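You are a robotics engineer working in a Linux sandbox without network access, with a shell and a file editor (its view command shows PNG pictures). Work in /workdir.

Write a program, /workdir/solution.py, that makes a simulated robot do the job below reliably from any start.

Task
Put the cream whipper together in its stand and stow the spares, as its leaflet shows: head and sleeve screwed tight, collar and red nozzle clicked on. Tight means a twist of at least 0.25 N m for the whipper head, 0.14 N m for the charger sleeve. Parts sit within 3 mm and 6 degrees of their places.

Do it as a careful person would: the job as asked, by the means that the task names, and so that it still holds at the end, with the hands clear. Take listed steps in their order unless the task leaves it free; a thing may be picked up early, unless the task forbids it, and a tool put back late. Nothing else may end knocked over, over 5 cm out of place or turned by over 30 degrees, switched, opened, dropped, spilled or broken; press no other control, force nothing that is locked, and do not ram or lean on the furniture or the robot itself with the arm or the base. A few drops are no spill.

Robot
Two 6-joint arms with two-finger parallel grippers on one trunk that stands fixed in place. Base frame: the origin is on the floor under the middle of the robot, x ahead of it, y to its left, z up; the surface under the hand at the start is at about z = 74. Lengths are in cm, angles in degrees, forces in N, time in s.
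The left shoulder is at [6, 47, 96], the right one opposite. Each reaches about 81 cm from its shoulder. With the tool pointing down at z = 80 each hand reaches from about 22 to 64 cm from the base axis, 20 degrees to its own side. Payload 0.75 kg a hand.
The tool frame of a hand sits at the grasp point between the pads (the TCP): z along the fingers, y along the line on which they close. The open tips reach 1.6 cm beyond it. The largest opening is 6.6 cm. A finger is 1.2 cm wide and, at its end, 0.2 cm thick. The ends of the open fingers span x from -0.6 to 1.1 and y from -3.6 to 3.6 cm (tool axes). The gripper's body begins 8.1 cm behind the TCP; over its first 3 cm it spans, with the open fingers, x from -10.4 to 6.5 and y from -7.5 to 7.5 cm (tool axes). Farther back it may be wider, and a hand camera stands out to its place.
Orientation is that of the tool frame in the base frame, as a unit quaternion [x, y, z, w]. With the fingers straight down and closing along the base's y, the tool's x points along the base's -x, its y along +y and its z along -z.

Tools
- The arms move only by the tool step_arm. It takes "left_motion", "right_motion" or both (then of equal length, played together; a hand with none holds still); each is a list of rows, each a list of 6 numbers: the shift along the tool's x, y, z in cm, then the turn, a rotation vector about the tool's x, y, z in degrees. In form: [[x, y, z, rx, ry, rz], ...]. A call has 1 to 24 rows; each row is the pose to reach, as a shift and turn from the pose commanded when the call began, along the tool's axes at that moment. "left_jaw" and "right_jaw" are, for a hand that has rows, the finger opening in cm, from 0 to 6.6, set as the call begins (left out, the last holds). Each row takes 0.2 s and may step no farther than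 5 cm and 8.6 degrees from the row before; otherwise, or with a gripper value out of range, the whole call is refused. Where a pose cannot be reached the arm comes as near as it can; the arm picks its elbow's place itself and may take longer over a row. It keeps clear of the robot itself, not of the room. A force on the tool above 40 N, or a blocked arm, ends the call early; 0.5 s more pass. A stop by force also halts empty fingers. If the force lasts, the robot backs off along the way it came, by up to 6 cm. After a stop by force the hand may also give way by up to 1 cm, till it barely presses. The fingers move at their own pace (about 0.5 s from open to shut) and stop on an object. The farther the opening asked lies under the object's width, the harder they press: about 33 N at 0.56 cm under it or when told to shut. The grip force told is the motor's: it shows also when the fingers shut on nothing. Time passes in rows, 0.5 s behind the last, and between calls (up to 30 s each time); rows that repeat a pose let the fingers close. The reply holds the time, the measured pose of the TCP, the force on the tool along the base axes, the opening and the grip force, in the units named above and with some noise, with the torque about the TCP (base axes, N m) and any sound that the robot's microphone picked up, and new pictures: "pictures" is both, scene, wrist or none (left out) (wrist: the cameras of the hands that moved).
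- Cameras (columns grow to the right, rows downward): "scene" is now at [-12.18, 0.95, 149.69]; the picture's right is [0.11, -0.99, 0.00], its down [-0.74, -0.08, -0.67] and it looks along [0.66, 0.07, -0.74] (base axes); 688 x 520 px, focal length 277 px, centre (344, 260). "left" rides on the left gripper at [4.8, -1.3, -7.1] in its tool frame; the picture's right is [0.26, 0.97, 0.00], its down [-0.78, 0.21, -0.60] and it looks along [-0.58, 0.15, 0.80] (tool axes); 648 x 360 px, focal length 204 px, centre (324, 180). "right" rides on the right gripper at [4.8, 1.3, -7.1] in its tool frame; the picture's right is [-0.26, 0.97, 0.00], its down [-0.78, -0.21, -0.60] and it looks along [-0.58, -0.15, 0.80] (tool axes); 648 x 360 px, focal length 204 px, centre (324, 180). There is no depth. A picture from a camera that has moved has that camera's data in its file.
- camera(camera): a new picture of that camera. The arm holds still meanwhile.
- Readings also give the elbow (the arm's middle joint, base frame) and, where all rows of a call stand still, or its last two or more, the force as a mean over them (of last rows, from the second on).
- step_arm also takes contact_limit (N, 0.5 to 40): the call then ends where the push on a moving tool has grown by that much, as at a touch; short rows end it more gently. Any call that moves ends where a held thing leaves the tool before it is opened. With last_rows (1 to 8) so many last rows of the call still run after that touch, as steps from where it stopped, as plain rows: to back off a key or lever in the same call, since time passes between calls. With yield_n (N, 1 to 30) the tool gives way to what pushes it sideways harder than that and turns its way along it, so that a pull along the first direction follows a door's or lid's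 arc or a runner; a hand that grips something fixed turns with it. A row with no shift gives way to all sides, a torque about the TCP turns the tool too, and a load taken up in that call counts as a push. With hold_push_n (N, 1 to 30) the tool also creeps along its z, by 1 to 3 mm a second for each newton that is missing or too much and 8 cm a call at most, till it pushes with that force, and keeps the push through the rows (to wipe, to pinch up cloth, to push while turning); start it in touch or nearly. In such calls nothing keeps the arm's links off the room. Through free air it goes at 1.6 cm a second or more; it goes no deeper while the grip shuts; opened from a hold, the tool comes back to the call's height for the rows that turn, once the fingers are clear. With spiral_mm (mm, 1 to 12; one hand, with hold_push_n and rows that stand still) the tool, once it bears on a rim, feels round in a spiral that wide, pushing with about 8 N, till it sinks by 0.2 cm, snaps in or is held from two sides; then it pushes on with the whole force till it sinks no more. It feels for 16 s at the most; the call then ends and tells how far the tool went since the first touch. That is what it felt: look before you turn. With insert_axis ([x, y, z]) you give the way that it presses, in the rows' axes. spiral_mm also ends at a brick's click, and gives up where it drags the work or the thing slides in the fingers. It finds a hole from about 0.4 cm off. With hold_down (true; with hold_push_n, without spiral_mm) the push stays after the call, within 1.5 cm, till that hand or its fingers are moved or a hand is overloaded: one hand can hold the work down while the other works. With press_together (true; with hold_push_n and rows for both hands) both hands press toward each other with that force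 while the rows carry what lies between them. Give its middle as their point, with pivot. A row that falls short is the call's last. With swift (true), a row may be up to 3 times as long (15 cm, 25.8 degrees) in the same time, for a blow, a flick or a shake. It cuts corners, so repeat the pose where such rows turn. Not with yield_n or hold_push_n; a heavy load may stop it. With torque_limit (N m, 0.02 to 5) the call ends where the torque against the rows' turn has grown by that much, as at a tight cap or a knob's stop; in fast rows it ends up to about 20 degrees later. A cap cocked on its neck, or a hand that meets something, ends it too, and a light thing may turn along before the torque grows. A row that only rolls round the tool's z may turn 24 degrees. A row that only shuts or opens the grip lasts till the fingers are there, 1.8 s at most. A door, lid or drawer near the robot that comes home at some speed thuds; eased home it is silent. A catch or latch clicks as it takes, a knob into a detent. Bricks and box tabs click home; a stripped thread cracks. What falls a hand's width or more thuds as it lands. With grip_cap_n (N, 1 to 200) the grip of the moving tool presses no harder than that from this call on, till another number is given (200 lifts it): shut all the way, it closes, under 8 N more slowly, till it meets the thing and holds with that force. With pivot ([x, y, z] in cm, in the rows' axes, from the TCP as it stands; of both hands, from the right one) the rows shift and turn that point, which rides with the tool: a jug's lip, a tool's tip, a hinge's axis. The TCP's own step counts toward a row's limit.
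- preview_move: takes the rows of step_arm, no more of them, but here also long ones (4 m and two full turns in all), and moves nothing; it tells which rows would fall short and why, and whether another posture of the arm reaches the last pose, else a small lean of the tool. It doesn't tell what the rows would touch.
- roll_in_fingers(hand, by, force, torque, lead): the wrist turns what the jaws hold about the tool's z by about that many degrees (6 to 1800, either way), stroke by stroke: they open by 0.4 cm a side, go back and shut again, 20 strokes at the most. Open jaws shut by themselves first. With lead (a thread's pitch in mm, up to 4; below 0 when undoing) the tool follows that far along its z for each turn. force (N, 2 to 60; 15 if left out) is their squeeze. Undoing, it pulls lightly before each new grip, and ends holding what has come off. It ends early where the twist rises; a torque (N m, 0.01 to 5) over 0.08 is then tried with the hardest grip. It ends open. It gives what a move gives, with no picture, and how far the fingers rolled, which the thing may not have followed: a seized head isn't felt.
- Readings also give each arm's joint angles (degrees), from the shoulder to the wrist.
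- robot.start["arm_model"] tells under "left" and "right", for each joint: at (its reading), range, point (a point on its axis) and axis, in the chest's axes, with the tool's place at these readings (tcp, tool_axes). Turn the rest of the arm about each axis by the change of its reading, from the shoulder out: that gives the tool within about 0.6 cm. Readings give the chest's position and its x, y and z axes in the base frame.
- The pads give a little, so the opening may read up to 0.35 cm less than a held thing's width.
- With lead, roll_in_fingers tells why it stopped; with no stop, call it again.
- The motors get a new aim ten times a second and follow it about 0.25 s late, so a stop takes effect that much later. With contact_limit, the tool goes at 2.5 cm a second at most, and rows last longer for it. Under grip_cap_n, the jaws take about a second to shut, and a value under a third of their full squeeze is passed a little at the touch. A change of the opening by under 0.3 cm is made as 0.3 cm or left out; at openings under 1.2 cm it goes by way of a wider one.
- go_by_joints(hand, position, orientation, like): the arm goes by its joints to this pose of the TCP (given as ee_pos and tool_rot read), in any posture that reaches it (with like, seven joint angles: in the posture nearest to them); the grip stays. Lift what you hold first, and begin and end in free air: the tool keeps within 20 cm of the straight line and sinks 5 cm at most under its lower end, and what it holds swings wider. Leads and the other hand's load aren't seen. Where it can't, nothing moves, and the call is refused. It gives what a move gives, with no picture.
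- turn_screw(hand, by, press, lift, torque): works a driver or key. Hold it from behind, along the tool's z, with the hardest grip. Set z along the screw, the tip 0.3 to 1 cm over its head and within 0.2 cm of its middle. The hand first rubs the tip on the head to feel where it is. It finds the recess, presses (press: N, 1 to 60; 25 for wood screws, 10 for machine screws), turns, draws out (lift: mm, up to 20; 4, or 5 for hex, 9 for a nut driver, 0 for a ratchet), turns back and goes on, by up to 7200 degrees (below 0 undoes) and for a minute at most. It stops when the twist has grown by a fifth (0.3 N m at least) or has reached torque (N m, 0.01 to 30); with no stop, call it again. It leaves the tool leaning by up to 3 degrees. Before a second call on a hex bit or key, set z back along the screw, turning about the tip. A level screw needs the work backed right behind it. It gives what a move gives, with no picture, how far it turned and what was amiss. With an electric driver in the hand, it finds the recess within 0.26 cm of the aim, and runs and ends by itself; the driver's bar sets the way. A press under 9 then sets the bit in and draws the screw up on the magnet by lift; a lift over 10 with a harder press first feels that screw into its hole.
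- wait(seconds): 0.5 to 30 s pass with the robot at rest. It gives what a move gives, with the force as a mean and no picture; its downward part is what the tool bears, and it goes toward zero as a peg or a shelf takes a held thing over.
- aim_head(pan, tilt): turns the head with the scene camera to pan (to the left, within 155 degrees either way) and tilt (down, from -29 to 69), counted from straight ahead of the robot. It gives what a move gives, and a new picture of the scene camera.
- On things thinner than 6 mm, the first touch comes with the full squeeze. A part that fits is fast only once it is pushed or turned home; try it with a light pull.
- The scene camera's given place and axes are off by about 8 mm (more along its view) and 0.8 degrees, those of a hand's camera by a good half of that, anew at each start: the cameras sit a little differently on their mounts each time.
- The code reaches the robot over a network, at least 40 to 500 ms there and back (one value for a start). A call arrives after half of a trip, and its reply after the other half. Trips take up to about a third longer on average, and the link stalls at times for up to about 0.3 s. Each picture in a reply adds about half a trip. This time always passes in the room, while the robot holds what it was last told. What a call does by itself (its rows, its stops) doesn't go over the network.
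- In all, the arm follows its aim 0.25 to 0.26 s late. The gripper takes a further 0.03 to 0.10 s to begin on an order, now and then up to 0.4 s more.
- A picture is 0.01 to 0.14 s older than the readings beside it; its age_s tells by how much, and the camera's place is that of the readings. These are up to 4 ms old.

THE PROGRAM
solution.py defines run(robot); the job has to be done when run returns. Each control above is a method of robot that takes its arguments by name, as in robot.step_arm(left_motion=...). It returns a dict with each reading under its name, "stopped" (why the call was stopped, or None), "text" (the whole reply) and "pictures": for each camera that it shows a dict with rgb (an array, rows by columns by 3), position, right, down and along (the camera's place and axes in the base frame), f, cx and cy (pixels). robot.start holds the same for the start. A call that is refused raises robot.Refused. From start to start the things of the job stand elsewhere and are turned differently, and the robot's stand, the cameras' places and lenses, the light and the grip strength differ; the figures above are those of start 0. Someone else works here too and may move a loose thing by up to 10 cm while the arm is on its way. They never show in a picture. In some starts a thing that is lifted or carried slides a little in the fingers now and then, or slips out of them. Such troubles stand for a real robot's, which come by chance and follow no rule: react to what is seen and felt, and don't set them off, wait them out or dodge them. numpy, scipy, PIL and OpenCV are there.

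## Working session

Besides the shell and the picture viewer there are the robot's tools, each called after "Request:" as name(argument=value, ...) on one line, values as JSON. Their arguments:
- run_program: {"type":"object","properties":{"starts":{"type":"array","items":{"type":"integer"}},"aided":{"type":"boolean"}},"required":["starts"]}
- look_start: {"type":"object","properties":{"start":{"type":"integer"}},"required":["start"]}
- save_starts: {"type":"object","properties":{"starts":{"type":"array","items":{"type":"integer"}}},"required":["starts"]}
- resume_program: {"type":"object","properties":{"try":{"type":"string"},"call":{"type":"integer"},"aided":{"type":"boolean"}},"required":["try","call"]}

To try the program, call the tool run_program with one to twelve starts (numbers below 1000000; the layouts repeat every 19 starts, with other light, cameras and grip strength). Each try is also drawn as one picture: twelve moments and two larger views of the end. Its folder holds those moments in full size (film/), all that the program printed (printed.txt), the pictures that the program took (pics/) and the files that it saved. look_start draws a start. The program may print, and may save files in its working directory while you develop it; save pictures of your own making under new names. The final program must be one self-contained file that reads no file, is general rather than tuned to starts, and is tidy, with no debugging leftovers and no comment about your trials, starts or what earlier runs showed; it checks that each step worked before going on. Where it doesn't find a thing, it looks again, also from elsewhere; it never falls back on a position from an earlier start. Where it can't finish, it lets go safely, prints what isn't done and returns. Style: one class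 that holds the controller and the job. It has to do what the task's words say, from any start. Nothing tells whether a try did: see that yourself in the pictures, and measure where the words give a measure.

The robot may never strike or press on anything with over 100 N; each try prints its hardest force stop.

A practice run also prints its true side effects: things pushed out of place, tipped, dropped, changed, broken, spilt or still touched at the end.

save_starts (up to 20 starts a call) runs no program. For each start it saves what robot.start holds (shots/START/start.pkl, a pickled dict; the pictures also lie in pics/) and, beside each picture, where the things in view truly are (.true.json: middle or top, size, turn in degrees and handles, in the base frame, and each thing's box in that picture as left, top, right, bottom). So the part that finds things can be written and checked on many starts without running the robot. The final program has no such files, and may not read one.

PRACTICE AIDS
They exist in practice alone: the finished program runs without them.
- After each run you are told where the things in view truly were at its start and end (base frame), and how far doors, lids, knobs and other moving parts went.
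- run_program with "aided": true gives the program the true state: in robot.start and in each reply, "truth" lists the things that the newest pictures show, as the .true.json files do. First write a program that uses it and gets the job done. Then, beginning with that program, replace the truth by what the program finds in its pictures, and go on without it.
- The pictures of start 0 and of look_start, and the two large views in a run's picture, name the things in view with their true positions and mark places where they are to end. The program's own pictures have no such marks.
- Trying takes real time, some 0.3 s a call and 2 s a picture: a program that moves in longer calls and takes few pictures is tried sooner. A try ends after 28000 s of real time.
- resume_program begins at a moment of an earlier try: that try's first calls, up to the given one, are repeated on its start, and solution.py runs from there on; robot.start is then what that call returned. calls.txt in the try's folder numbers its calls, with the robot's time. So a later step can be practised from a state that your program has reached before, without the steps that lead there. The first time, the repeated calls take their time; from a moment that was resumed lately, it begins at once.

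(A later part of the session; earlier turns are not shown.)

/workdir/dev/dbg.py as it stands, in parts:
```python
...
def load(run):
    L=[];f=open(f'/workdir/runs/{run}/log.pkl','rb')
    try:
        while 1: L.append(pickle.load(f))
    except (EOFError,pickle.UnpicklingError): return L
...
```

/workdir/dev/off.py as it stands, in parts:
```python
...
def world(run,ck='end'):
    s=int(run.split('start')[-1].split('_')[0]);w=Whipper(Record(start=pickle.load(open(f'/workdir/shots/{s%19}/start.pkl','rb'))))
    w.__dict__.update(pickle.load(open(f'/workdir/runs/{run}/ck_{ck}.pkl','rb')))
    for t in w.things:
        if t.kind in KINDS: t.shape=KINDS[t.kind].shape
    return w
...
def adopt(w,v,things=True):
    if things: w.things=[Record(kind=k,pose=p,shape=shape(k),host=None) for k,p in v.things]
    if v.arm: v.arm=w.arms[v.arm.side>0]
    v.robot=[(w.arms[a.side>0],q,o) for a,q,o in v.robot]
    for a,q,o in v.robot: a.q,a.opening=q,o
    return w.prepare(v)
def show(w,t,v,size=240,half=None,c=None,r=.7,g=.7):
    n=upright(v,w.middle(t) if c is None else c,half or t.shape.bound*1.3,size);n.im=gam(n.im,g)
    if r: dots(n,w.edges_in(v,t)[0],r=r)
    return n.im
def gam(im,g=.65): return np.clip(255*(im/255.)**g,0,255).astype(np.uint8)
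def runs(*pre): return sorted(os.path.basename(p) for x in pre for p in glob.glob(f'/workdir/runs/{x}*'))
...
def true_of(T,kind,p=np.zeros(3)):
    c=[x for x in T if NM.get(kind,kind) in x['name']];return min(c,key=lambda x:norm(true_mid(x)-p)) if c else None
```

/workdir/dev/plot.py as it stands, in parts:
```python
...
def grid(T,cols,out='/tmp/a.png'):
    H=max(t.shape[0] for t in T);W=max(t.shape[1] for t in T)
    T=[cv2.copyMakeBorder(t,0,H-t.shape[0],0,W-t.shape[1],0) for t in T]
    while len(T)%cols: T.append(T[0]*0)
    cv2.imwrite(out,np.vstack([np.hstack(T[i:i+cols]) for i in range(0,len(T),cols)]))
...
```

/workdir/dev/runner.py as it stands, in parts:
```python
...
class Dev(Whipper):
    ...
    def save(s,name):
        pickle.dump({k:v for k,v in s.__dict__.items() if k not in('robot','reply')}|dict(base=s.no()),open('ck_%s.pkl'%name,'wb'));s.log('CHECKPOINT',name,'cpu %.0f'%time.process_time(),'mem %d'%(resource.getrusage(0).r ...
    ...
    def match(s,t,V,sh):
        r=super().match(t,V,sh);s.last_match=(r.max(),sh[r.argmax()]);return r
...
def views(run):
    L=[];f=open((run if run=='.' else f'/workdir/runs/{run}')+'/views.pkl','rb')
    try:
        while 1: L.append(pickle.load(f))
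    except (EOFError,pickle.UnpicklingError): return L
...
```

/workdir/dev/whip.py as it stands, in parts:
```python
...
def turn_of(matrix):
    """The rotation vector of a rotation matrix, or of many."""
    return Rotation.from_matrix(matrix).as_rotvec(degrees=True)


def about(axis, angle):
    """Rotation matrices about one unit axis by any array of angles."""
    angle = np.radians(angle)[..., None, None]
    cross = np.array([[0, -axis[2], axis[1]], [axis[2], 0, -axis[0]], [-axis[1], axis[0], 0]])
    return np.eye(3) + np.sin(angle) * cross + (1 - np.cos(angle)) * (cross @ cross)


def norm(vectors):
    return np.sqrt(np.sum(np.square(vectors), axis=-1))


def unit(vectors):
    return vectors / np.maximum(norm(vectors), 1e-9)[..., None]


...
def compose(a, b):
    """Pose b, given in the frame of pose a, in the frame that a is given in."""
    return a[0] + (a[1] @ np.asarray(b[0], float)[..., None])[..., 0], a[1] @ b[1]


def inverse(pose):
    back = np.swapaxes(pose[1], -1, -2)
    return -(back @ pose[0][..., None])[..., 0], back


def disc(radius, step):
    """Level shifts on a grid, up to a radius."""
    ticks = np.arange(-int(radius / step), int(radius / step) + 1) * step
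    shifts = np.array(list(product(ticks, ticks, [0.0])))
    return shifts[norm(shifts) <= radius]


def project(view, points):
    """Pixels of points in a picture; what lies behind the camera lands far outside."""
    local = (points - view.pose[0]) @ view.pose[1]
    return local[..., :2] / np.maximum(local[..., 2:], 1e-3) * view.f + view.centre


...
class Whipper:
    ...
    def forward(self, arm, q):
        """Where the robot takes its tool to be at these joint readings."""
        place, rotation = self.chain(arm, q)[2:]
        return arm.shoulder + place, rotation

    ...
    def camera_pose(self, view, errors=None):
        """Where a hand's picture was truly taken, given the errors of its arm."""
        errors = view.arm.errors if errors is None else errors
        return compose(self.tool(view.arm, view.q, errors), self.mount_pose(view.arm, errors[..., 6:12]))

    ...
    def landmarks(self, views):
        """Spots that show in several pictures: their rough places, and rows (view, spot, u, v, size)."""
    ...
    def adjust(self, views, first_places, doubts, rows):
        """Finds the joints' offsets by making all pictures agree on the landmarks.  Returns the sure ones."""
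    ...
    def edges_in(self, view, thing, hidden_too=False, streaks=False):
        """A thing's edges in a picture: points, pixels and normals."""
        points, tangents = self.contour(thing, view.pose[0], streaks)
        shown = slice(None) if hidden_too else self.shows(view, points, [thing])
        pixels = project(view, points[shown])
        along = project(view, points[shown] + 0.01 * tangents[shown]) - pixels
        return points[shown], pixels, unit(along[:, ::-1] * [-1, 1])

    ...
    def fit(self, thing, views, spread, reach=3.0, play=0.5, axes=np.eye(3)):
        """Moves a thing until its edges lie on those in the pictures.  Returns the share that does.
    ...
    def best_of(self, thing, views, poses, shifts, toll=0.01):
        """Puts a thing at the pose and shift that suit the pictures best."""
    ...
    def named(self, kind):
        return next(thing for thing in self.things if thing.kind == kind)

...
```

```bash
cd /workdir && cat dev/plot.py | head -30; ./py - <<'E'
from off import *
run='036_start48';w=world(run);A=views(run);ims=[]
for v in A:
    if 436<=v.no<=439 or v.no==450 or 464<=v.no<=468:
        adopt(w,v);t=w.named('head');ims.append(show(w,t,v,300,r=0.6,g=.5));print(v.no)
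for v in A:
    if v.no in(652,654,665,705):
        adopt(w,v);t=w.named('white nozzle');t.pose=v.held[0][2];ims.append(show(w,t,v,300,half=2.5,r=0.6,g=.8))
grid(ims,5)
E
```

```text
import numpy as np,cv2
C=[(0,0,220),(0,150,0),(220,0,0),(0,140,220),(200,0,200),(150,150,0),(0,0,0),(120,120,120)]
def panel(series,title='',W=620,H=300,dots=False,eq=False):
    S=[(np.arange(len(s)),np.array(s,float)) if not isinstance(s,tuple) else (np.array(s[0],float),np.array(s[1],float)) for s in series]
    x0,x1=min(np.nanmin(s[0]) for s in S),max(np.nanmax(s[0]) for s in S);y0,y1=min(np.nanmin(s[1]) for s in S),max(np.nanmax(s[1]) for s in S)
    x1+=1e-9;y1+=1e-9
    if eq:
        k=max((x1-x0)/(W-70),(y1-y0)/(H-50));x1=x0+k*(W-70);y1=y0+k*(H-50)
    im=np.full((H,W,3),255,np.uint8)
    f=lambda x,y:(int(55+(x-x0)/(x1-x0)*(W-70)),int(H-25-(y-y0)/(y1-y0)*(H-50)))
    def ticks(a,b):
        st=10**np.floor(np.log10((b-a)/3));st*=1 if (b-a)/st<9 else 2 if (b-a)/st<18 else 5
        return np.arange(np.ceil(a/st),np.floor(b/st)+1)*st
    for t in ticks(x0,x1): cv2.line(im,f(t,y0),f(t,y1),(225,)*3);cv2.putText(im,'%g'%t,(f(t,y0)[0]-10,H-8),0,.4,(0,0,0))
    for t in ticks(y0,y1): cv2.line(im,f(x0,t),f(x1,t),(225,)*3);cv2.putText(im,'%g'%round(t,6),(2,f(x0,t)[1]+4),0,.4,(0,0,0))
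    for i,s in enumerate(S):
        P=[f(*p) for p in zip(*s) if np.isfinite(p).all()]
        if not dots: cv2.polylines(im,[np.array(P)],False,C[i%8],1,cv2.LINE_AA)
        for p in P: cv2.circle(im,p,2 if len(P)<400 else 1,C[i%8],-1)
    cv2.putText(im,title,(60,15),0,.5,(0,0,0));return im
def grid(T,cols,out='/tmp/a.png'):
    H=max(t.shape[0] for t in T);W=max(t.shape[1] for t in T)
    T=[cv2.copyMakeBorder(t,0,H-t.shape[0],0,W-t.shape[1],0) for t in T]
    while len(T)%cols: T.append(T[0]*0)
    cv2.imwrite(out,np.vstack([np.hstack(T[i:i+cols]) for i in range(0,len(T),cols)]))
def topview(w,title='',k=4.0):
    im=np.full((int(62*k),int(112*k),3),255,np.uint8);f=lambda P:np.int32(np.stack([(54-P[...,1])*k,(80-P[...,0])*k],-1))
    for x in range(20,80,10): cv2.line(im,(0,int((80-x)*k)),(999,int((80-x)*k)),(230,)*3);cv2.putText(im,str(x),(0,int((80-x)*k)),0,.3,(0,0,0))
    for y in range(-50,51,10): cv2.line(im,(int((54-y)*k),0),(int((54-y)*k),999),(230,)*3)
    for t in w.things[1:]:
437
439
450
465
468
```

View /tmp/a.png

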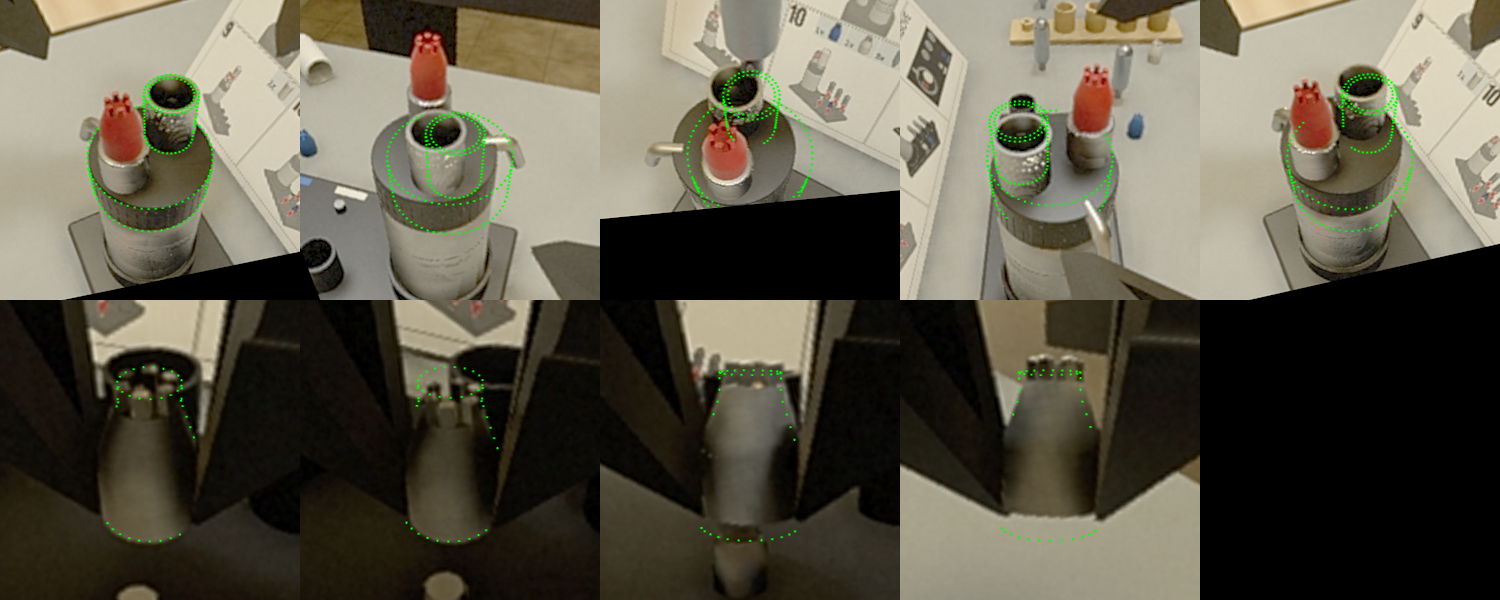

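```bash
cd /workdir && ls runs/036_start48/pics | sed -n '1,4p'; cat runs/036_start48/pics/$(ls runs/036_start48/pics | grep json | sed -n 10p) | head -c 600; ./py - <<'E'
from off import *
import json
run='036_start48';w=world(run);A=views(run);L=load(run)
print(L[439][0],L[439][2].keys(),L[439][2]['text'][:300])
for n in (436,438,440): print(n,L[n][0],len(L[n][1]['left_motion']),L[n][2]['left_joint angles'],L[n][2]['left_ee_pos'],L[n][2]['t'])
for v in A:
    if v.no in(437,439,450,465,468): print(v.no,v.q)
print(w.arms[0].errors,w.arms[1].errors)
E
```

```text
000_left.json
000_left.png
000_right.json
000_right.png
{"position": [36.81, -1.9, 107.29], "right": [0.1816, -0.9782, -0.1005], "down": [-0.9812, -0.1734, -0.0849], "along": [0.0656, 0.114, -0.9913], "f": 204.5, "cx": 324.0, "cy": 180.0, "age_s": 0.023}camera dict_keys(['stopped', 'text', 'taken', 'truth']) taken
436 step_arm 14 [40.9, 26.7, 0.0, 72.1, -22.2, 76.8, 104.9] [48.76, 19.69, 97.08] 1019.9
438 step_arm 18 [11.0, 55.9, 0.0, 26.6, 37.8, 113.7, 141.4] [54.77, 26.14, 96.44] 1024.8
440 step_arm 2 [11.0, 56.0, 0.0, 26.3, 38.0, 113.8, 141.7] [54.79, 26.1, 96.49] 1026.8
437 [ 40.90  26.67  72.09 -22.21  76.80 104.89]
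439 [  10.97   55.88   26.60   37.77  113.70  141.43]
450 [ 35.35  22.23  74.99 -15.31  68.69  58.91]
465 [  13.21    5.27  118.53   63.71   31.32  145.71]
468 [ 41.53  27.50  70.41 -22.21  77.91 104.91]
[ 0.06  0.27  0.10 -1.11  3.08  0.13  0.92 -0.03 -0.75  0.26 -0.24  0.04  0.05 -0.03  0.24  0.04  0.04 -0.00] [ 0.66  0.12  0.07 -0.74  1.31  3.49 -0.27 -0.18 -0.25  0.40  0.23  0.30 -0.05 -0.02  0.10 -0.12 -0.05  0.00]
```

```bash
cd /workdir && ./py - <<'E'
from off import *
import json
run='036_start48';w=world(run);A=views(run);L=load(run);ims=[]
J=sorted(glob.glob(f'runs/{run}/pics/*.json'));print(len(J),J[-3:])
P=[json.load(open(j)) for j in J if 'scene' not in j][2:];H=[v for v in A if v.arm];print(len(P),len(H))
out=[]
for v,p in zip(H,P):
    a=w.arms[v.arm.side>0];t=w.forward(a,v.q);R=np.column_stack([p[k] for k in('right','down','along')]);m=compose(inverse(t),(np.array(p['position']),R))
    out.append((v.no,a.side,*m[0],*turn_of(m[1]),p['age_s']))
out=np.array(out)
for s in(-1,1):
    o=out[out[:,1]==s];d=o[:,2:8]-np.median(o[:,2:8],0);print(np.abs(d).max(0),d.std(0))
    for k in np.argsort(-norm(d[:,3:]))[:5]: print(o[k,0],d[k],o[k,8])
print(out[out[:,0]==439])
for v in A:
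    if v.no in(437,439):
        adopt(w,v);im=gam(v.rgb.copy())
        for t in w.things[1:]:
            for p in w.edges_in(v,t)[1]: cv2.circle(im,tuple(np.round(p).astype(int)),0,(0,255,0),-1)
        ims.append(cv2.resize(im[...,::-1],None,fx=1.4,fy=1.4))
grid(ims,2)
E
```

```text
181 ['runs/036_start48/pics/955_right.json', 'runs/036_start48/pics/958_right.json', 'runs/036_start48/pics/959_scene.json']
163 163
[ 0.10  0.10  0.11  0.38  0.47  0.36] [ 0.02  0.03  0.03  0.11  0.12  0.08]
505.0 [-0.04 -0.03  0.02 -0.14 -0.47  0.02] 0.032
705.0 [-0.00  0.06  0.02 -0.28 -0.14  0.36] 0.017
720.0 [ 0.07  0.02 -0.03  0.19  0.41  0.12] 0.026
319.0 [ 0.05  0.03 -0.02 -0.23  0.39  0.09] 0.037
745.0 [-0.03  0.07  0.02 -0.38  0.01  0.21] 0.019
[ 0.09  0.04  0.12  0.47  0.18  0.13] [ 0.02  0.01  0.03  0.13  0.10  0.06]
361.0 [-0.09  0.03  0.02 -0.47 -0.16 -0.13] 0.04
424.0 [-0.04  0.03  0.04 -0.25 -0.08 -0.11] 0.028
500.0 [ 0.02 -0.02  0.02  0.05  0.18  0.11] 0.02
61.0 [ 0.00  0.01 -0.04  0.04  0.18  0.11] 0.04
496.0 [ 0.01  0.01 -0.02  0.02  0.18  0.10] 0.026
[[439.00  -1.00   4.86  -1.29  -7.04 -31.04 -23.93  72.44   0.03]]
```

View /tmp/a.png

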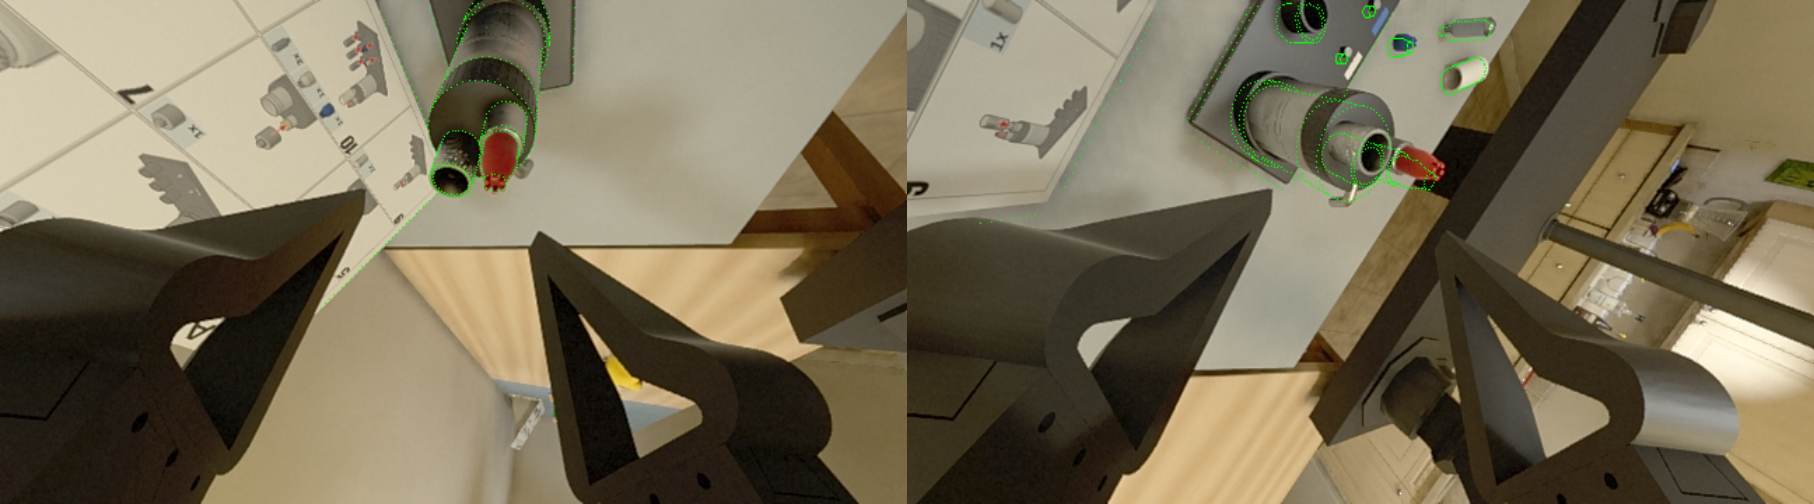

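```bash
cd /workdir && cat > /tmp/res.py <<'E'
from off import *
rows=[]
for run in runs('036'):
    w=world(run);A=views(run);L=load(run);S=w.named('stand').pose
    for v in A:
        if not v.arm: continue
        T=true_of(v.truth,'stand')
        if T is None: continue
        adopt(w,v,len(v.things)>5)
        if len(v.things)<=5: v.pose=w.camera_pose(v)
        st=[t for t in w.things if t.kind=='stand']
        if not st: continue
        t=st[0];t.pose=S;n=len(w.edges_in(v,t)[0])
        if n>120:
            sh=disc(1.5,.06);m=w.match(t,[v],sh);k=v.no-1
            while L[k][0]!='step_arm': k-=1
            q0=np.delete(L[k-1][2].get(v.arm.name+'_joint angles') or L[k-2][2].get(v.arm.name+'_joint angles') or [0]*7,2)
            rad=unit((S[0]-v.arm.shoulder)*[1,1,0]);d=sh[m.argmax()]
            rows.append((int(run[-2:]),v.no,v.arm.side,m.max(),d@rad,d@np.cross(Z,rad),norm(v.pose[0]-S[0]),*v.q,*(v.q-q0)))
        v.slopes=v.grain=None
rows=np.array(rows);np.save('/tmp/res.npy',rows)
E
./py /tmp/res.py; ./py - <<'E'
from off import *
r=np.load('/tmp/res.npy');r=r[r[:,3]>.3];print(len(r))
for s in np.unique(r[:,0]):
    for a in(-1,1):
        x=r[(r[:,0]==s)&(r[:,2]==a)];print(s,a,len(x),np.median(x[:,4:6],0),1.5*np.median(np.abs(x[:,4:6]-np.median(x[:,4:6],0)),0))
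np.set_printoptions(precision=1)
for x in r[norm(r[:,4:6])>.35]: print(x[:3].astype(int),'%.2f %.2f %.2f'%tuple(x[3:6]),x[6:].round().astype(int))
E
```

```text
642
45.0 -1 69 [ 0.06  0.08] [ 0.07  0.07]
45.0 1 36 [ 0.06 -0.02] [ 0.19  0.11]
46.0 -1 76 [ 0.05 -0.00] [ 0.08  0.08]
46.0 1 41 [ 0.07  0.06] [ 0.13  0.09]
47.0 -1 20 [ 0.03  0.05] [ 0.09  0.07]
47.0 1 19 [ 0.08 -0.01] [ 0.05  0.11]
48.0 -1 98 [ 0.07 -0.01] [ 0.12  0.16]
48.0 1 23 [ 0.08  0.02] [ 0.13  0.10]
50.0 -1 81 [ 0.14 -0.01] [ 0.10  0.13]
50.0 1 76 [ 0.11 -0.03] [ 0.16  0.16]
52.0 -1 43 [ 0.13  0.00] [ 0.13  0.12]
52.0 1 60 [ 0.10 -0.02] [ 0.15  0.14]
[ 45  37   1] 0.54 0.36 0.13 [ 70  -6 -38 154  58  20 120  -1   0   4   6  -7  12]
[ 45  40   1] 0.61 0.72 0.25 [ 66  -4   5 111  28  38 139   2  43 -43 -29  18  19]
[ 45  43   1] 0.65 0.48 0.07 [ 60  -4  16  96  58  62  58   0  11 -15  30  25 -81]
[ 45  64   1] 0.66 0.43 0.03 [ 54  20  28  68   8  90 -70 -18  12 -20  47  16  68]
[ 45  67   1] 0.49 0.77 -0.01 [ 68  22 -20 123 -24  54 -68   2 -48  55 -32 -36   2]
[  45  391    1] 0.38 1.39 0.47 [ 23  42  49  69   1  40  25   0   0   0   0   0   0]
[ 45 861  -1] 0.48 0.31 0.48 [ 34  70  56  45 -20  89  94   7  28 -53  -7  57 100]
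[  45  895    1] 0.48 -0.31 -0.39 [ 32  24  55  63  61  45 128 -11   8 -10  44  23  63]
[46  5 -1] 0.50 0.44 -0.33 [  54  -14   -4  116   26   76  -98  -74  -20   48   26  -22 -158]
[46  8 -1] 0.33 0.36 -0.33 [ 55   2 -24 132   6  74 -82  16 -20  16 -20  -2  16]
[46 27 -1] 0.39 0.54 0.38 [ 45  72  -6 118 -22  60  88  22 -55  84 -40 -42  36]
[ 46  37   1] 0.53 0.32 0.17 [ 68  -6 -38 154  58  20 120  -1   0   4   5  -7  13]
[ 46  94   1] 0.41 0.61 0.09 [ 52  41 -12 129  32  47 -36 -15 -45  66  33 -38  65]
[ 46 113  -1] 0.49 0.71 0.37 [  52  120  -17  148  -53   75 -134   43  -49   73  -17  -31  -10]
[  46  128    1] 0.42 0.61 0.39 [ 65 -13 -18 134  37  62 -28 -13  17  19  37 -27 -29]
[  46  146    1] 0.51 0.14 0.41 [ 63   2  31  58  40  66 135 -52  -2  -1  77   1 -11]
[ 46 186  -1] 0.44 0.51 -0.04 [ 43  -7  15 136  46  43 -86 -29 -18  33  51 -34  30]
[  46  512    1] 0.42 0.40 0.08 [ 31  56  28  99  -9  31 -16  56  62 -15  -9 -59 -16]
[  46  746    1] 0.41 0.64 -0.04 [ 38  39  20 116  47  33 -38  39  55   2  47 -58 -37]
[ 47  40   1] 0.52 0.51 0.22 [ 61  -4   4 111  28  38 140   1  42 -43 -29  18  19]
[ 47  55   1] 0.52 0.63 0.16 [  48   34  -14  134  -37   20 -128  -28   12    0   -3  -52 -106]
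[ 47  64   1] 0.57 0.42 0.23 [ 48  20  28  68   8  90 -70 -18  11 -19  46  16  68]
[ 47  67   1] 0.53 0.42 -0.07 [ 61  22 -20 124 -24  54 -68   2 -48  55 -32 -36   2]
[ 47 108  -1] 0.49 0.27 -0.24 [ 30  18  34 102  37  57 -73 -17 -24  48  36 -45  57]
[48  5 -1] 0.56 0.34 -0.27 [  50  -14   -4  116   26   76  -98  -53   -7   30   26  -17 -137]
[48 31 -1] 0.67 0.29 -0.31 [ 50 -10  -8 116  41  42 125  -1   0   0   1   0   1]
[ 48  52   1] 0.41 0.75 0.08 [  67   62  -26  134  -34   72  -22  -18  -61   71   10   -8 -126]
[ 48  64   1] 0.56 0.36 0.10 [ 58  20  28  68   8  90 -70 -17  11 -19  46  17  68]
[ 48  67   1] 0.47 0.30 0.20 [ 71  22 -20 124 -24  54 -68   1 -48  55 -32 -36   2]
[48 75 -1] 0.54 0.25 -0.34 [ 33  -5  62  44  35 112  58 -15  25 -20  29   5  27]
[48 83 -1] 0.50 0.18 -0.46 [ 35   9  21  94  12  62 -95  -1  -2  13  -9 -16 -86]
[ 48 102  -1] 0.58 0.42 -0.58 [ 27   9  63  32  45 111  96 -34  35 -48  68  42  45]
[ 48 132  -1] 0.59 0.31 -0.22 [  24   45   60   30  -31  115 -143   24   22  -31  -53   28  -42]
[ 48 159  -1] 0.44 0.41 -0.67 [ 42 -13  22 108  31  38 -74   0   0   0   0   0   0]
[ 48 166  -1] 0.60 0.21 -0.29 [  31   18   39   56   22   92 -102  -31  -11   11   58  -11   53]
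[  48  361    1] 0.55 -0.68 0.04 [ 31  49  37  88  -3  31   8  48  71 -27  -2 -59   8]
[  48  382    1] 0.40 0.88 -0.12 [ 37  60  29 109 -16  19  -8   0   0   0   1   0  -1]
[ 48 390  -1] 0.39 0.24 1.21 [ 35  74  55  58 -33  59  70   6   9 -16 -20  23  93]
[ 48 439  -1] 0.58 0.46 -0.63 [ 33  11  56  27  38 114 141 -30  29 -45  60  37  37]
[ 48 489  -1] 0.55 0.20 -0.38 [ 35   8  48  44  45 104  -6 -31  21 -24  67  24 -68]
[  48  502    1] 0.44 0.95 -0.22 [ 37  51  29 114  89  23 -91   7 -16  35  42 -39  52]
[ 48 831  -1] 0.53 0.07 0.42 [ 30  59  63  35 -28  64 126  18  16 -39 -77  39 103]
[50  5 -1] 0.53 0.52 -0.27 [  52  -14   -4  116   26   76  -98  -65  -18   31   26   -7 -149]
[50 17 -1] 0.59 0.36 0.13 [ 46  60 -16 130 -44  70 -42  12   4  -3   2  20  26]
[50 27 -1] 0.51 0.37 0.21 [ 44  72  -6 118 -22  60  87  22 -53  84 -40 -42  35]
[50 31 -1] 0.61 0.31 -0.29 [ 52 -10  -8 116  40  41 126  -1   0   0   1  -1   1]
[ 50  40   1] 0.54 0.50 0.23 [ 66  -4   4 111  28  38 139   3  42 -43 -30  18  21]
[ 50  52   1] 0.31 0.80 0.23 [  64   62  -26  134  -34   72  -22  -18  -60   71   10   -9 -126]
[ 50  55   1] 0.52 0.43 0.03 [  55   34  -14  134  -36   20 -128  -28   12    0   -2  -52 -107]
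[ 50  64   1] 0.52 0.38 -0.01 [ 54  20  28  68   8  90 -70 -18  12 -20  46  16  68]
[ 50  77   1] 0.42 0.90 -0.29 [ 60 100  17 115 -25  94  66  46 -22  58 -21 -23 -23]
[ 50  91   1] 0.39 0.45 -0.19 [ 55  77  -8 119 -15  49  42  12 -50  73 -16 -41 -79]
[ 50  93   1] 0.32 0.30 -0.30 [ 53 100  51  50 -37 101  97  23  59 -69 -22  51  55]
[ 50 104  -1] 0.62 0.21 0.32 [  46   87   49   43  -40  110 -138   52    3   11  -53   -4    2]
[ 50 108  -1] 0.62 0.51 -0.06 [ 41  28  -7 119   3  66 -90 -46 -40  47  35 -40  34]
[ 50 110  -1] 0.57 0.73 0.05 [ 56 112 -12 141 -35  88   9  84  -5  22 -38  22  98]
[ 50 119  -1] 0.31 1.03 -0.33 [  66  -57    7  116   28  100  -40 -102  -10   26   36   -4 -107]
[  50  124    1] 0.39 0.97 0.21 [ 67 -16 -18 134  39  62 -38 -17  17  19  39 -27 -38]
[ 50 169  -1] 0.47 0.25 -0.41 [ 33  10  24  91  24  59 -78 -18   1 -11  10  27 -20]
[ 50 190  -1] 0.33 0.50 -0.14 [ 25  19  25 117  54  37 -60  19  25 117  54  37 -60]
[ 50 206  -1] 0.51 0.27 -0.24 [ 27  32  34  68   3  77 -96  -2   7 -37   1  31  37]
[  50  393    1] 0.33 0.40 -0.23 [ 58  43 -20 153   2  23  -1   0   0   0   0   0   0]
[  50  398    1] 0.44 -0.35 -0.34 [ 50  15   7 136  52  40 151 -29 -26  39  51 -34  10]
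[ 50 452  -1] 0.43 1.45 -0.38 [  36   11   11  116   23   67 -118  -37  -33   46   37  -39   -9]
[ 50 454  -1] 0.46 1.27 0.24 [ 44  10 -22 160  59  31 -33  -1 -34  45  35 -35  84]
[ 50 456  -1] 0.54 0.32 0.18 [ 35  68  36  93 -24  96  18  58  58 -68 -83  64  52]
[  50  460    1] 0.44 0.37 -0.09 [ 42  49  13 119  43  30 -28   0   0   0  -1   0   0]
[ 50 470  -1] 0.44 0.36 -0.25 [ 34   4   7 129  55  36 -34   5  42  14  55 -54 -34]
[ 50 493  -1] 0.43 0.79 -0.22 [ 55 -44  16 130  38  76 -43 -44  51  15  38 -14 -43]
[  50  517    1] 0.45 -0.43 -0.33 [ 50  15   7 136  52  39 151 -29 -25  33  51 -29  10]
[ 50 621  -1] 0.36 0.55 -0.02 [ 37  25   7 145  43  20 -51  -3  -2  11   7 -10   9]
[  50  709    1] 0.46 0.46 -0.11 [ 33  63  30  99 -13  30 -10   0   0   0   0   1   0]
[   50  1008     1] 0.43 0.43 0.33 [ 60  -4  46  53  31  98 152   0   0   0   0   0   0]
[   50  1014     1] 0.39 0.61 0.09 [  60   40  -13  158 -100   30    7    0    1   12  -15  -14  -27]
[   50  1030     1] 0.46 1.18 0.82 [ 60  -6   2 133  40  55 146  -9   2   1   9  -3  10]
[   50  1045     1] 0.43 0.33 0.25 [ 65  -7  24  95  49  44 158   0  10   1   1 -12   0]
[   50  1055     1] 0.31 0.26 0.35 [  50    9   62   32   32   82 -117  -24   30  -54   58   43  -85]
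[52  5 -1] 0.65 0.75 -0.44 [  53  -14   -4  116   26   76  -98  -74  -20   46   26  -20 -158]
[52  8 -1] 0.54 0.51 -0.10 [ 54   2 -24 132   6  74 -82  16 -20  16 -20  -2  16]
[52 17 -1] 0.70 0.47 -0.05 [ 46  60 -16 130 -44  70 -42  12   4  -4   2  20  26]
[52 27 -1] 0.65 0.39 0.20 [ 42  72  -6 118 -22  60  88  22 -54  84 -40 -43  37]
[ 52  37   1] 0.43 0.34 0.25 [ 66  -6 -38 154  58  19 120   0   0   4   7  -7  12]
[ 52  43   1] 0.63 0.30 0.30 [ 58  -4  16  96  58  62  58   0  12 -15  30  24 -81]
[ 52  52   1] 0.44 0.64 0.25 [  62   62  -26  134  -34   72  -22  -18  -60   71   10   -8 -126]
[ 52  64   1] 0.51 0.29 0.21 [ 53  20  28  68   8  90 -70 -18  12 -20  46  17  68]
[ 52  67   1] 0.47 0.41 0.15 [ 66  22 -20 124 -24  54 -68   2 -48  56 -32 -36   2]
[52 80 -1] 0.47 0.29 -0.22 [ 34  15  24  92  16  58 -82 -11 -39  61  -5 -50 -44]
[ 52 163  -1] 0.55 0.42 -0.01 [ 26  42  15 115  14  41 -97  -8 -35  59  18 -57  58]
[ 52 165  -1] 0.57 0.38 -0.14 [ 31  37  12  99  -1  48 -71  -6  -3 -16 -15   7  26]
[  52  326    1] 0.51 0.47 -0.03 [  33   42   26  118   56   24 -149    1    7   -4    0   -3    1]
[  52  569    1] 0.52 0.39 0.29 [  31   31   51   65   24   79 -127    0    4    0    0   -4    0]
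[ 52 608  -1] 0.62 0.22 0.29 [ 20  61  45  74  -6  41  -4   3  12 -18  35  12  36]
[  52  643    1] 0.65 0.46 -0.11 [ 28  62  31 109 -73  47 126   0   0   0   0   0   0]
[ 52 707  -1] 0.53 0.22 0.29 [ 29  73  61  35 -39  91 109  18  39 -64 -27  54  95]
[  52  727    1] 0.48 0.26 -0.25 [ 38  69  16 110 -18  31  41   2  -3   5  -4  -4  -8]
[  52  729    1] 0.50 0.43 0.02 [ 35  42  25 102  41  50 -44 -27   9  -8  58  19 -84]
[  52  743    1] 0.47 0.36 0.12 [ 39  52  16 114 -42  34   2  52  51  -1 -42 -56   3]
[  52  745    1] 0.47 0.46 0.19 [  43   22   44   60   19   83 -101  -30   29  -54   62   49 -104]
[  52  758    1] 0.43 0.29 0.21 [ 35  32  35  93   9  28 -56   0   0   0   0   0   0]
```

```bash
cd /workdir && cat dev/truecal.py; grep -n "def true_things" -A14 dev/*.py | cut -d- -f3- | head -30
```

```text
from prof import *
def add_things(w,views,places,rows,fits,spread):
    doubts=np.full(places.shape,30.);places=list(places);doubts=list(doubts);rows=list(rows)
    for th,vs,true in fits:
        c=w.middle(th);keep=th.pose
        for v in vs:
            th.pose=keep;m=w.fit(th,[v],np.zeros(6),2,3)
            if m>.25: rows.append((views.index(v) if False else [i for i,u in enumerate(views) if u is v][0],len(places),*(project(v,c)+th.play[0]),-2))
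        places.append(true);doubts.append(spread)
    return np.array(places),np.array(doubts),np.array(rows)
if __name__=='__main__':
    pickle.dump(pickle.load(open('dev/cal_1.pkl','rb'))[:2],open('dev/cal/arms_1.pkl','wb'))
    w=offline();C=pickle.load(open('dev/close_1.pkl','rb'));S=pickle.load(open('dev/cal_1.pkl','rb'))[2];fits=[]
    for v in C+S:
        if v.arm: v.arm=w.arms[v.arm.side>0]
        v.robot=[(w.arms[a.side>0],q,o) for a,q,o in v.robot]
    for t,th in pickle.load(open('/tmp/fit1.pkl','rb')):
        if t['tilt'] or 'head' in t['name']: continue
        fits.append((th,[w.prepare(v) for v in C if v.kind==t['name']],np.r_[t['centre'][:2],74+th.shape.height/2]))
    views=S+[v for f in fits for v in f[1]]
    pl,rows=w.landmarks(S);print(len(pl))
    A=[add_things(w,views,pl,rows,fits,s) for s in ([30,30,30],[30,30,.03],[.03,.03,.03])]
    for a in w.arms: a.mount=np.zeros(6);a.errors=np.zeros(18)
    w.calibrate(S)
    for a in w.arms: print(a.errors)
    for args in A:
        w.adjust(views,*args)
        for a in w.arms: print(a.errors)
        for th,vs,true in fits:
            grain_search(w,th,vs,.8);m=w.fit(th,vs,[1,1,1,0,0,0]);print('  ',th.kind,w.middle(th)-true,th.play.std(0))
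    pickle.dump((w.arms,w.head_mount),open('dev/cal/arms_1.pkl','wb'))
    for v in C: v.pose=w.camera_pose(v);[v.__dict__.pop(k,0) for k in('slopes','grain','open')]
    pickle.dump(C,open('dev/close_1b.pkl','wb'))
dev/sv.py:12:def true_things(T):
    L=[]
    for t in T:
        k=t['name'].split()[-1]
        if k not in SH or t['name'].startswith(('rum','cacao')): continue
        yaw=t['yaw']+dict(block=90).get(k,0);R=about(Z,yaw)@about(Y,t['tilt']);p=np.array(t['centre'])-R[:,2]*t['size'][2]/2
        if k=='head': p=p-R[:,1]*.93;p[2]=74
        if k in('stand','block','flask','seal'): p[2]=74
        L.append(Record(kind=t['name'].split()[0] if k=='nozzle' else k,shape=SH[k],pose=(p,R),t=t))
    return L
```

```bash
cd /workdir && cat > /tmp/recal.py <<'E'
from off import *
for run in sys.argv[1:]:
    w=world(run);A=[v for v in views(run) if v.arm]
    for v in A:
        v.arm=w.arms[v.arm.side>0];v.robot=[(w.arms[a.side>0],q,o) for a,q,o in v.robot]
    print(run)
    for a in w.arms: print(a.errors,'mount',a.mount)
    V=A[:20]
    for a in w.arms:
        C=[v for v in A[20:] if v.arm is a and not v.held];ch=[v for v in V if v.arm is a]
        for k in range(14):
            if C:
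                b=max(C,key=lambda v:min(norm((v.q-u.q)*[1,1,1,1,1,.4]) for u in ch));ch.append(b);V.append(b)
    pl,rows=w.landmarks(V);w.adjust(V,pl,np.full(pl.shape,30.),rows)
    for a in w.arms: print(a.errors)
    print('play',np.array([norm(turn_of(v.pose[1]@w.camera_pose(v)[1].T)) for v in V]))
E
./py /tmp/recal.py 036_start48 036_start50 036_start52
```

```text
036_start48
[ 0.06  0.27  0.10 -1.11  3.08  0.13  0.92 -0.03 -0.75  0.26 -0.24  0.04  0.05 -0.03  0.24  0.04  0.04 -0.00] mount [ 0.91 -0.04 -0.76  0.20 -0.14  0.10]
[ 0.66  0.12  0.07 -0.74  1.31  3.49 -0.27 -0.18 -0.25  0.40  0.23  0.30 -0.05 -0.02  0.10 -0.12 -0.05  0.00] mount [-0.28 -0.19 -0.27  0.39  0.26  0.34]
[-0.16  0.31 -0.04 -1.15  3.13  0.10  0.90 -0.05 -0.72  0.14 -0.22  0.15  0.02 -0.17  0.07  0.08  0.11  0.00]
[ 0.55  0.20  0.01 -0.75  1.34  3.45 -0.27 -0.18 -0.23  0.41  0.21  0.30 -0.04  0.12 -0.07 -0.15 -0.13  0.00]
play [ 0.05  0.04  0.04  0.05  0.08  0.03  0.12  0.02  0.08  0.04  0.05  0.03  0.03  0.03  0.03  0.07  0.03  0.04  0.04  0.02  0.00  0.08  0.05  0.04  0.03  0.08  0.00  0.09  0.07  0.03  0.00  0.00  0.00
  0.03  0.03  0.02  0.00  0.00  0.00  0.00  0.03  0.02  0.02  0.00  0.00  0.00  0.01  0.03]
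036_start50
[ 0.70  0.02 -0.15 -2.55  0.87 -1.61 -0.36 -0.01 -0.04  0.07  0.36 -0.16 -0.07 -0.13 -0.14  0.12 -0.00 -0.00] mount [-0.36 -0.01 -0.05  0.03  0.37 -0.17]
[ 0.41 -0.28  0.32 -1.20  0.23  3.95 -0.63  0.26  0.07 -0.07  0.04 -0.68  0.04  0.16 -0.09 -0.08  0.01  0.00] mount [-0.63  0.25  0.06  0.02  0.12 -0.66]
[ 0.76 -0.06 -0.09 -2.57  0.89 -1.47 -0.37 -0.02 -0.02  0.09  0.32 -0.14 -0.08 -0.14 -0.04  0.17 -0.05 -0.00]
[ 0.44 -0.41  0.39 -1.20  0.23  3.92 -0.63  0.26  0.09 -0.04  0.03 -0.69  0.06  0.18  0.05 -0.12  0.04  0.00]
play [ 0.02  0.07  0.01  0.06  0.03  0.02  0.06  0.03  0.03  0.07  0.07  0.05  0.04  0.06  0.05  0.01  0.05  0.04  0.05  0.05  0.01  0.00  0.01  0.00  0.05  0.02  0.04  0.00  0.00  0.00  0.02  0.03  0.02
  0.00  0.00  0.10  0.06  0.00  0.03  0.01  0.05  0.04  0.00  0.04  0.03  0.05  0.00  0.06]
036_start52
[-1.25 -0.24  0.06  5.57 -0.36  4.43 -0.63 -0.23  0.66 -0.35 -0.35  0.47 -0.02  0.35 -0.03 -0.20 -0.04  0.00] mount [-0.63 -0.22  0.65 -0.29 -0.43  0.44]
[-0.96 -0.29 -0.17  1.36  2.80 -1.06  0.39  0.06 -0.55 -0.19  0.16 -0.08 -0.02 -0.30 -0.28  0.06  0.03 -0.00] mount [ 0.39  0.04 -0.56 -0.21  0.22 -0.01]
[-1.25 -0.23 -0.04  5.56 -0.24  4.34 -0.64 -0.21  0.67 -0.32 -0.38  0.43 -0.05  0.37  0.10 -0.25 -0.05  0.00]
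[-0.95 -0.28 -0.16  1.35  2.79 -1.13  0.40  0.07 -0.52 -0.14  0.16 -0.10 -0.01 -0.29 -0.10  0.15  0.04 -0.00]
play [ 0.07  0.05  0.00  0.03  0.01  0.05  0.02  0.03  0.03  0.13  0.03  0.02  0.06  0.06  0.03  0.11  0.04  0.05  0.04  0.04  0.05  0.03  0.02  0.02  0.10  0.03  0.02  0.00  0.01  0.00  0.04  0.09  0.02
  0.00  0.00  0.07  0.01  0.00  0.00  0.02  0.00  0.09  0.03  0.07  0.00  0.13  0.03  0.00]
```

```bash
cd /workdir && cat > /tmp/edgecal.py <<'E'
from off import *
from scipy.optimize import least_squares
run=sys.argv[1];side=int(sys.argv[2])
w=world(run);A=views(run);S=w.named('stand').pose;obs=[]
for v in A:
    if not v.arm or v.arm.side!=side or true_of(v.truth,'stand') is None or len(v.things)<6: continue
    adopt(w,v);t=w.named('stand');t.pose=S
    if len(w.edges_in(v,t)[0])>200 and norm(v.pose[0]-S[0])<42:
        s=w.best_of(t,[v],[S],disc(1.5,.08));m=w.fit(t,[v],[.5,.5,.5,1,1,1],2,.1)
        if s>.4 and m>.35:
            P=w.edges_in(v,t)[0][::12];obs.append((v,(P-t.pose[0])@t.pose[1],project(v,P)))
    v.slopes=v.grain=None
a=w.arms[side>0];print(len(obs))
pickle.dump((a,S,[(v.no,v.q,v.f,v.centre,P,U,bool(v.held)) for v,P,U in obs]),open(f'/tmp/obs_{run[-2:]}_{side}.pkl','wb'))
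E
./py /tmp/edgecal.py 036_start48 -1; ./py /tmp/edgecal.py 036_start50 -1; ./py /tmp/edgecal.py 036_start52 1; ./py /tmp/edgecal.py 036_start45 -1
cat > /tmp/ec2.py <<'E'
from off import *
from scipy.optimize import least_squares
import whip
w=world('036_start48')
for name in sys.argv[1:]:
    a,S,obs=pickle.load(open(f'/tmp/obs_{name}.pkl','rb'));print(name,a.errors)
    def res(x,per=False):
        e=a.errors+np.r_[x[:12],0,0,0,x[12:15]];pose=(S[0]+x[15:18],about(Z,x[18])@S[1]);R=[]
        whip.UPPER_ARM=np.array([5.955,0,30])+np.r_[0,x[23],x[19]];whip.FOREARM=30+x[20];whip.HAND=19.975+x[21]
        for no,q,f,c,P,U,h in obs:
            v=Record(arm=a,q=q,f=f*(1+x[22]/100),centre=c+x[24:26]);v.pose=w.camera_pose(v,e);R.append(project(v,pose[0]+P@pose[1].T)-U)
        return R if per else np.concatenate(R).ravel()
    for tag,free in(('pose',np.r_[15:19]),('joints',np.r_[1:6,12:14,15:19]),('mount',np.r_[1:14,15:19]),('links',np.r_[1:6,12:14,15:22,23]),('f',np.r_[1:6,12:14,15:19,22]),('all',np.r_[1:5,6:14,15:26])):
        def full(y): x=np.zeros(26);x[free]=y;return x
        r=least_squares(lambda y:np.r_[res(full(y)),y*.5],np.zeros(len(free)),loss='soft_l1',max_nfev=12);R=res(full(r.x),True);m=np.array([norm(x.mean(0)) for x in R])
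        print(' ',tag,'median %.2f p90 %.2f max %.2f'%(np.median(m),np.quantile(m,.9),m.max()),obs[m.argmax()][0],r.x)
E
./py /tmp/ec2.py 48_-1 50_-1 52_1 45_-1
```

```text
79
55
47
44
48_-1 [ 0.06  0.27  0.10 -1.11  3.08  0.13  0.92 -0.03 -0.75  0.26 -0.24  0.04  0.05 -0.03  0.24  0.04  0.04 -0.00]
  pose median 0.92 p90 2.01 max 7.15 439 [-0.02 -0.03  0.09  0.05]
  joints median 0.78 p90 1.80 max 6.03 439 [-0.26 -0.14 -0.07  0.09 -0.10  0.38  0.02  0.10 -0.00  0.17 -0.10]
  mount median 0.69 p90 1.82 max 6.14 439 [-0.51 -0.10 -0.05  0.01 -0.06  0.04 -0.05  0.10 -0.13 -0.07  0.06  0.52  0.21  0.12 -0.02  0.05 -0.11]
  links median 0.79 p90 1.67 max 5.48 132 [ 0.57 -0.44 -0.05  0.15 -0.05 -0.04 -0.29  0.48 -0.30 -0.00 -0.03  0.26  0.26  0.09  0.05]
  f median 0.75 p90 1.76 max 6.06 439 [-0.27 -0.14 -0.07  0.09 -0.11  0.38  0.03  0.10 -0.00  0.18 -0.10 -0.04]
  all median 0.66 p90 1.60 max 5.64 439 [ 0.53 -0.47 -0.04  0.11  0.02 -0.05  0.09 -0.08  0.10  0.08 -0.03 -0.22  0.59 -0.41 -0.11 -0.03  0.33  0.33  0.09 -0.06  0.05 -0.08 -0.30]
50_-1 [ 0.70  0.02 -0.15 -2.55  0.87 -1.61 -0.36 -0.01 -0.04  0.07  0.36 -0.16 -0.07 -0.13 -0.14  0.12 -0.00 -0.00]
  pose median 0.53 p90 1.16 max 3.50 108 [ 0.06 -0.03  0.06  0.16]
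  joints median 0.50 p90 1.16 max 3.45 108 [-0.26  0.05 -0.03  0.00  0.02  0.17  0.18  0.06 -0.00  0.02  0.17]
  mount median 0.45 p90 1.00 max 3.27 108 [-0.54  0.13 -0.02 -0.06  0.02  0.02  0.02  0.08  0.07 -0.02 -0.02  0.34  0.39  0.06  0.00 -0.12  0.21]
  links median 0.44 p90 0.97 max 2.85 108 [ 0.20 -0.04 -0.02 -0.05  0.05 -0.02 -0.01  0.43 -0.32 -0.18  0.17  0.30  0.24  0.17 -0.00]
  f median 0.50 p90 1.14 max 3.38 108 [-0.25  0.06 -0.03 -0.00  0.02  0.15  0.18  0.05 -0.01  0.02  0.18  0.06]
  all median 0.40 p90 0.80 max 2.77 108 [ 0.13 -0.04 -0.02 -0.07  0.04  0.03  0.12  0.08 -0.09 -0.01  0.08  0.04  0.50 -0.38 -0.28  0.14  0.35  0.29  0.12 -0.15 -0.02 -0.05  0.12]
52_1 [-0.96 -0.29 -0.17  1.36  2.80 -1.06  0.39  0.06 -0.55 -0.19  0.16 -0.08 -0.02 -0.30 -0.28  0.06  0.03 -0.00]
  pose median 0.74 p90 1.45 max 2.33 442 [ 0.03 -0.00  0.09 -0.23]
  joints median 0.75 p90 1.46 max 2.06 714 [-0.19  0.01 -0.06  0.03 -0.01  0.17  0.56 -0.11  0.08  0.03 -0.33]
  mount median 0.50 p90 1.06 max 3.33 442 [-0.75  0.21 -0.08 -0.10  0.00  0.04  0.03  0.15  0.10 -0.05 -0.00 -0.25  0.85 -0.07  0.09 -0.17 -0.30]
  links median 0.54 p90 1.05 max 3.16 442 [ 0.27 -0.17 -0.03  0.00 -0.01  0.26  0.38  0.24  0.37 -0.23 -0.33  0.20  0.20  0.14 -0.08]
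  f median 0.74 p90 1.44 max 2.17 442 [-0.16  0.01 -0.06  0.01 -0.00  0.19  0.56 -0.11  0.09  0.02 -0.34  0.08]
  all median 0.46 p90 0.91 max 3.23 442 [ 0.30 -0.22 -0.05  0.02  0.05  0.05  0.07  0.09 -0.32 -0.07  0.17  0.35  0.39  0.52 -0.37 -0.25  0.28  0.32  0.07  0.02 -0.07  0.55  1.34]
45_-1 [-0.08  0.22  0.07 -0.21  0.24 -1.81 -0.27  0.09 -0.29 -0.11  0.06  0.58  0.04 -0.08  0.04  0.00 -0.25  0.00]
  pose median 0.54 p90 1.26 max 2.34 807 [ 0.10  0.02 -0.04  0.17]
  joints median 0.48 p90 1.25 max 2.48 807 [ 0.23 -0.13 -0.01 -0.06  0.04 -0.30 -0.19  0.20 -0.10  0.12  0.21]
  mount median 0.39 p90 1.10 max 2.02 952 [-0.07 -0.03 -0.01 -0.09  0.01  0.02  0.02  0.07  0.07 -0.07 -0.02 -0.18  0.02  0.18 -0.10  0.06  0.22]
  links median 0.32 p90 0.95 max 2.03 952 [ 0.73 -0.27  0.01 -0.05  0.09 -0.45 -0.48  0.60 -0.32 -0.03  0.26  0.26  0.25  0.16  0.04]
  f median 0.46 p90 1.23 max 2.38 807 [ 0.22 -0.12 -0.01 -0.06  0.04 -0.30 -0.19  0.20 -0.10  0.12  0.21  0.05]
  all median 0.30 p90 0.97 max 2.05 952 [ 0.55 -0.23  0.01 -0.07  0.02 -0.02  0.14  0.09  0.02 -0.07 -0.31 -0.35  0.63 -0.34 -0.13  0.26  0.28  0.28  0.14 -0.33  0.04 -0.36 -0.72]
```

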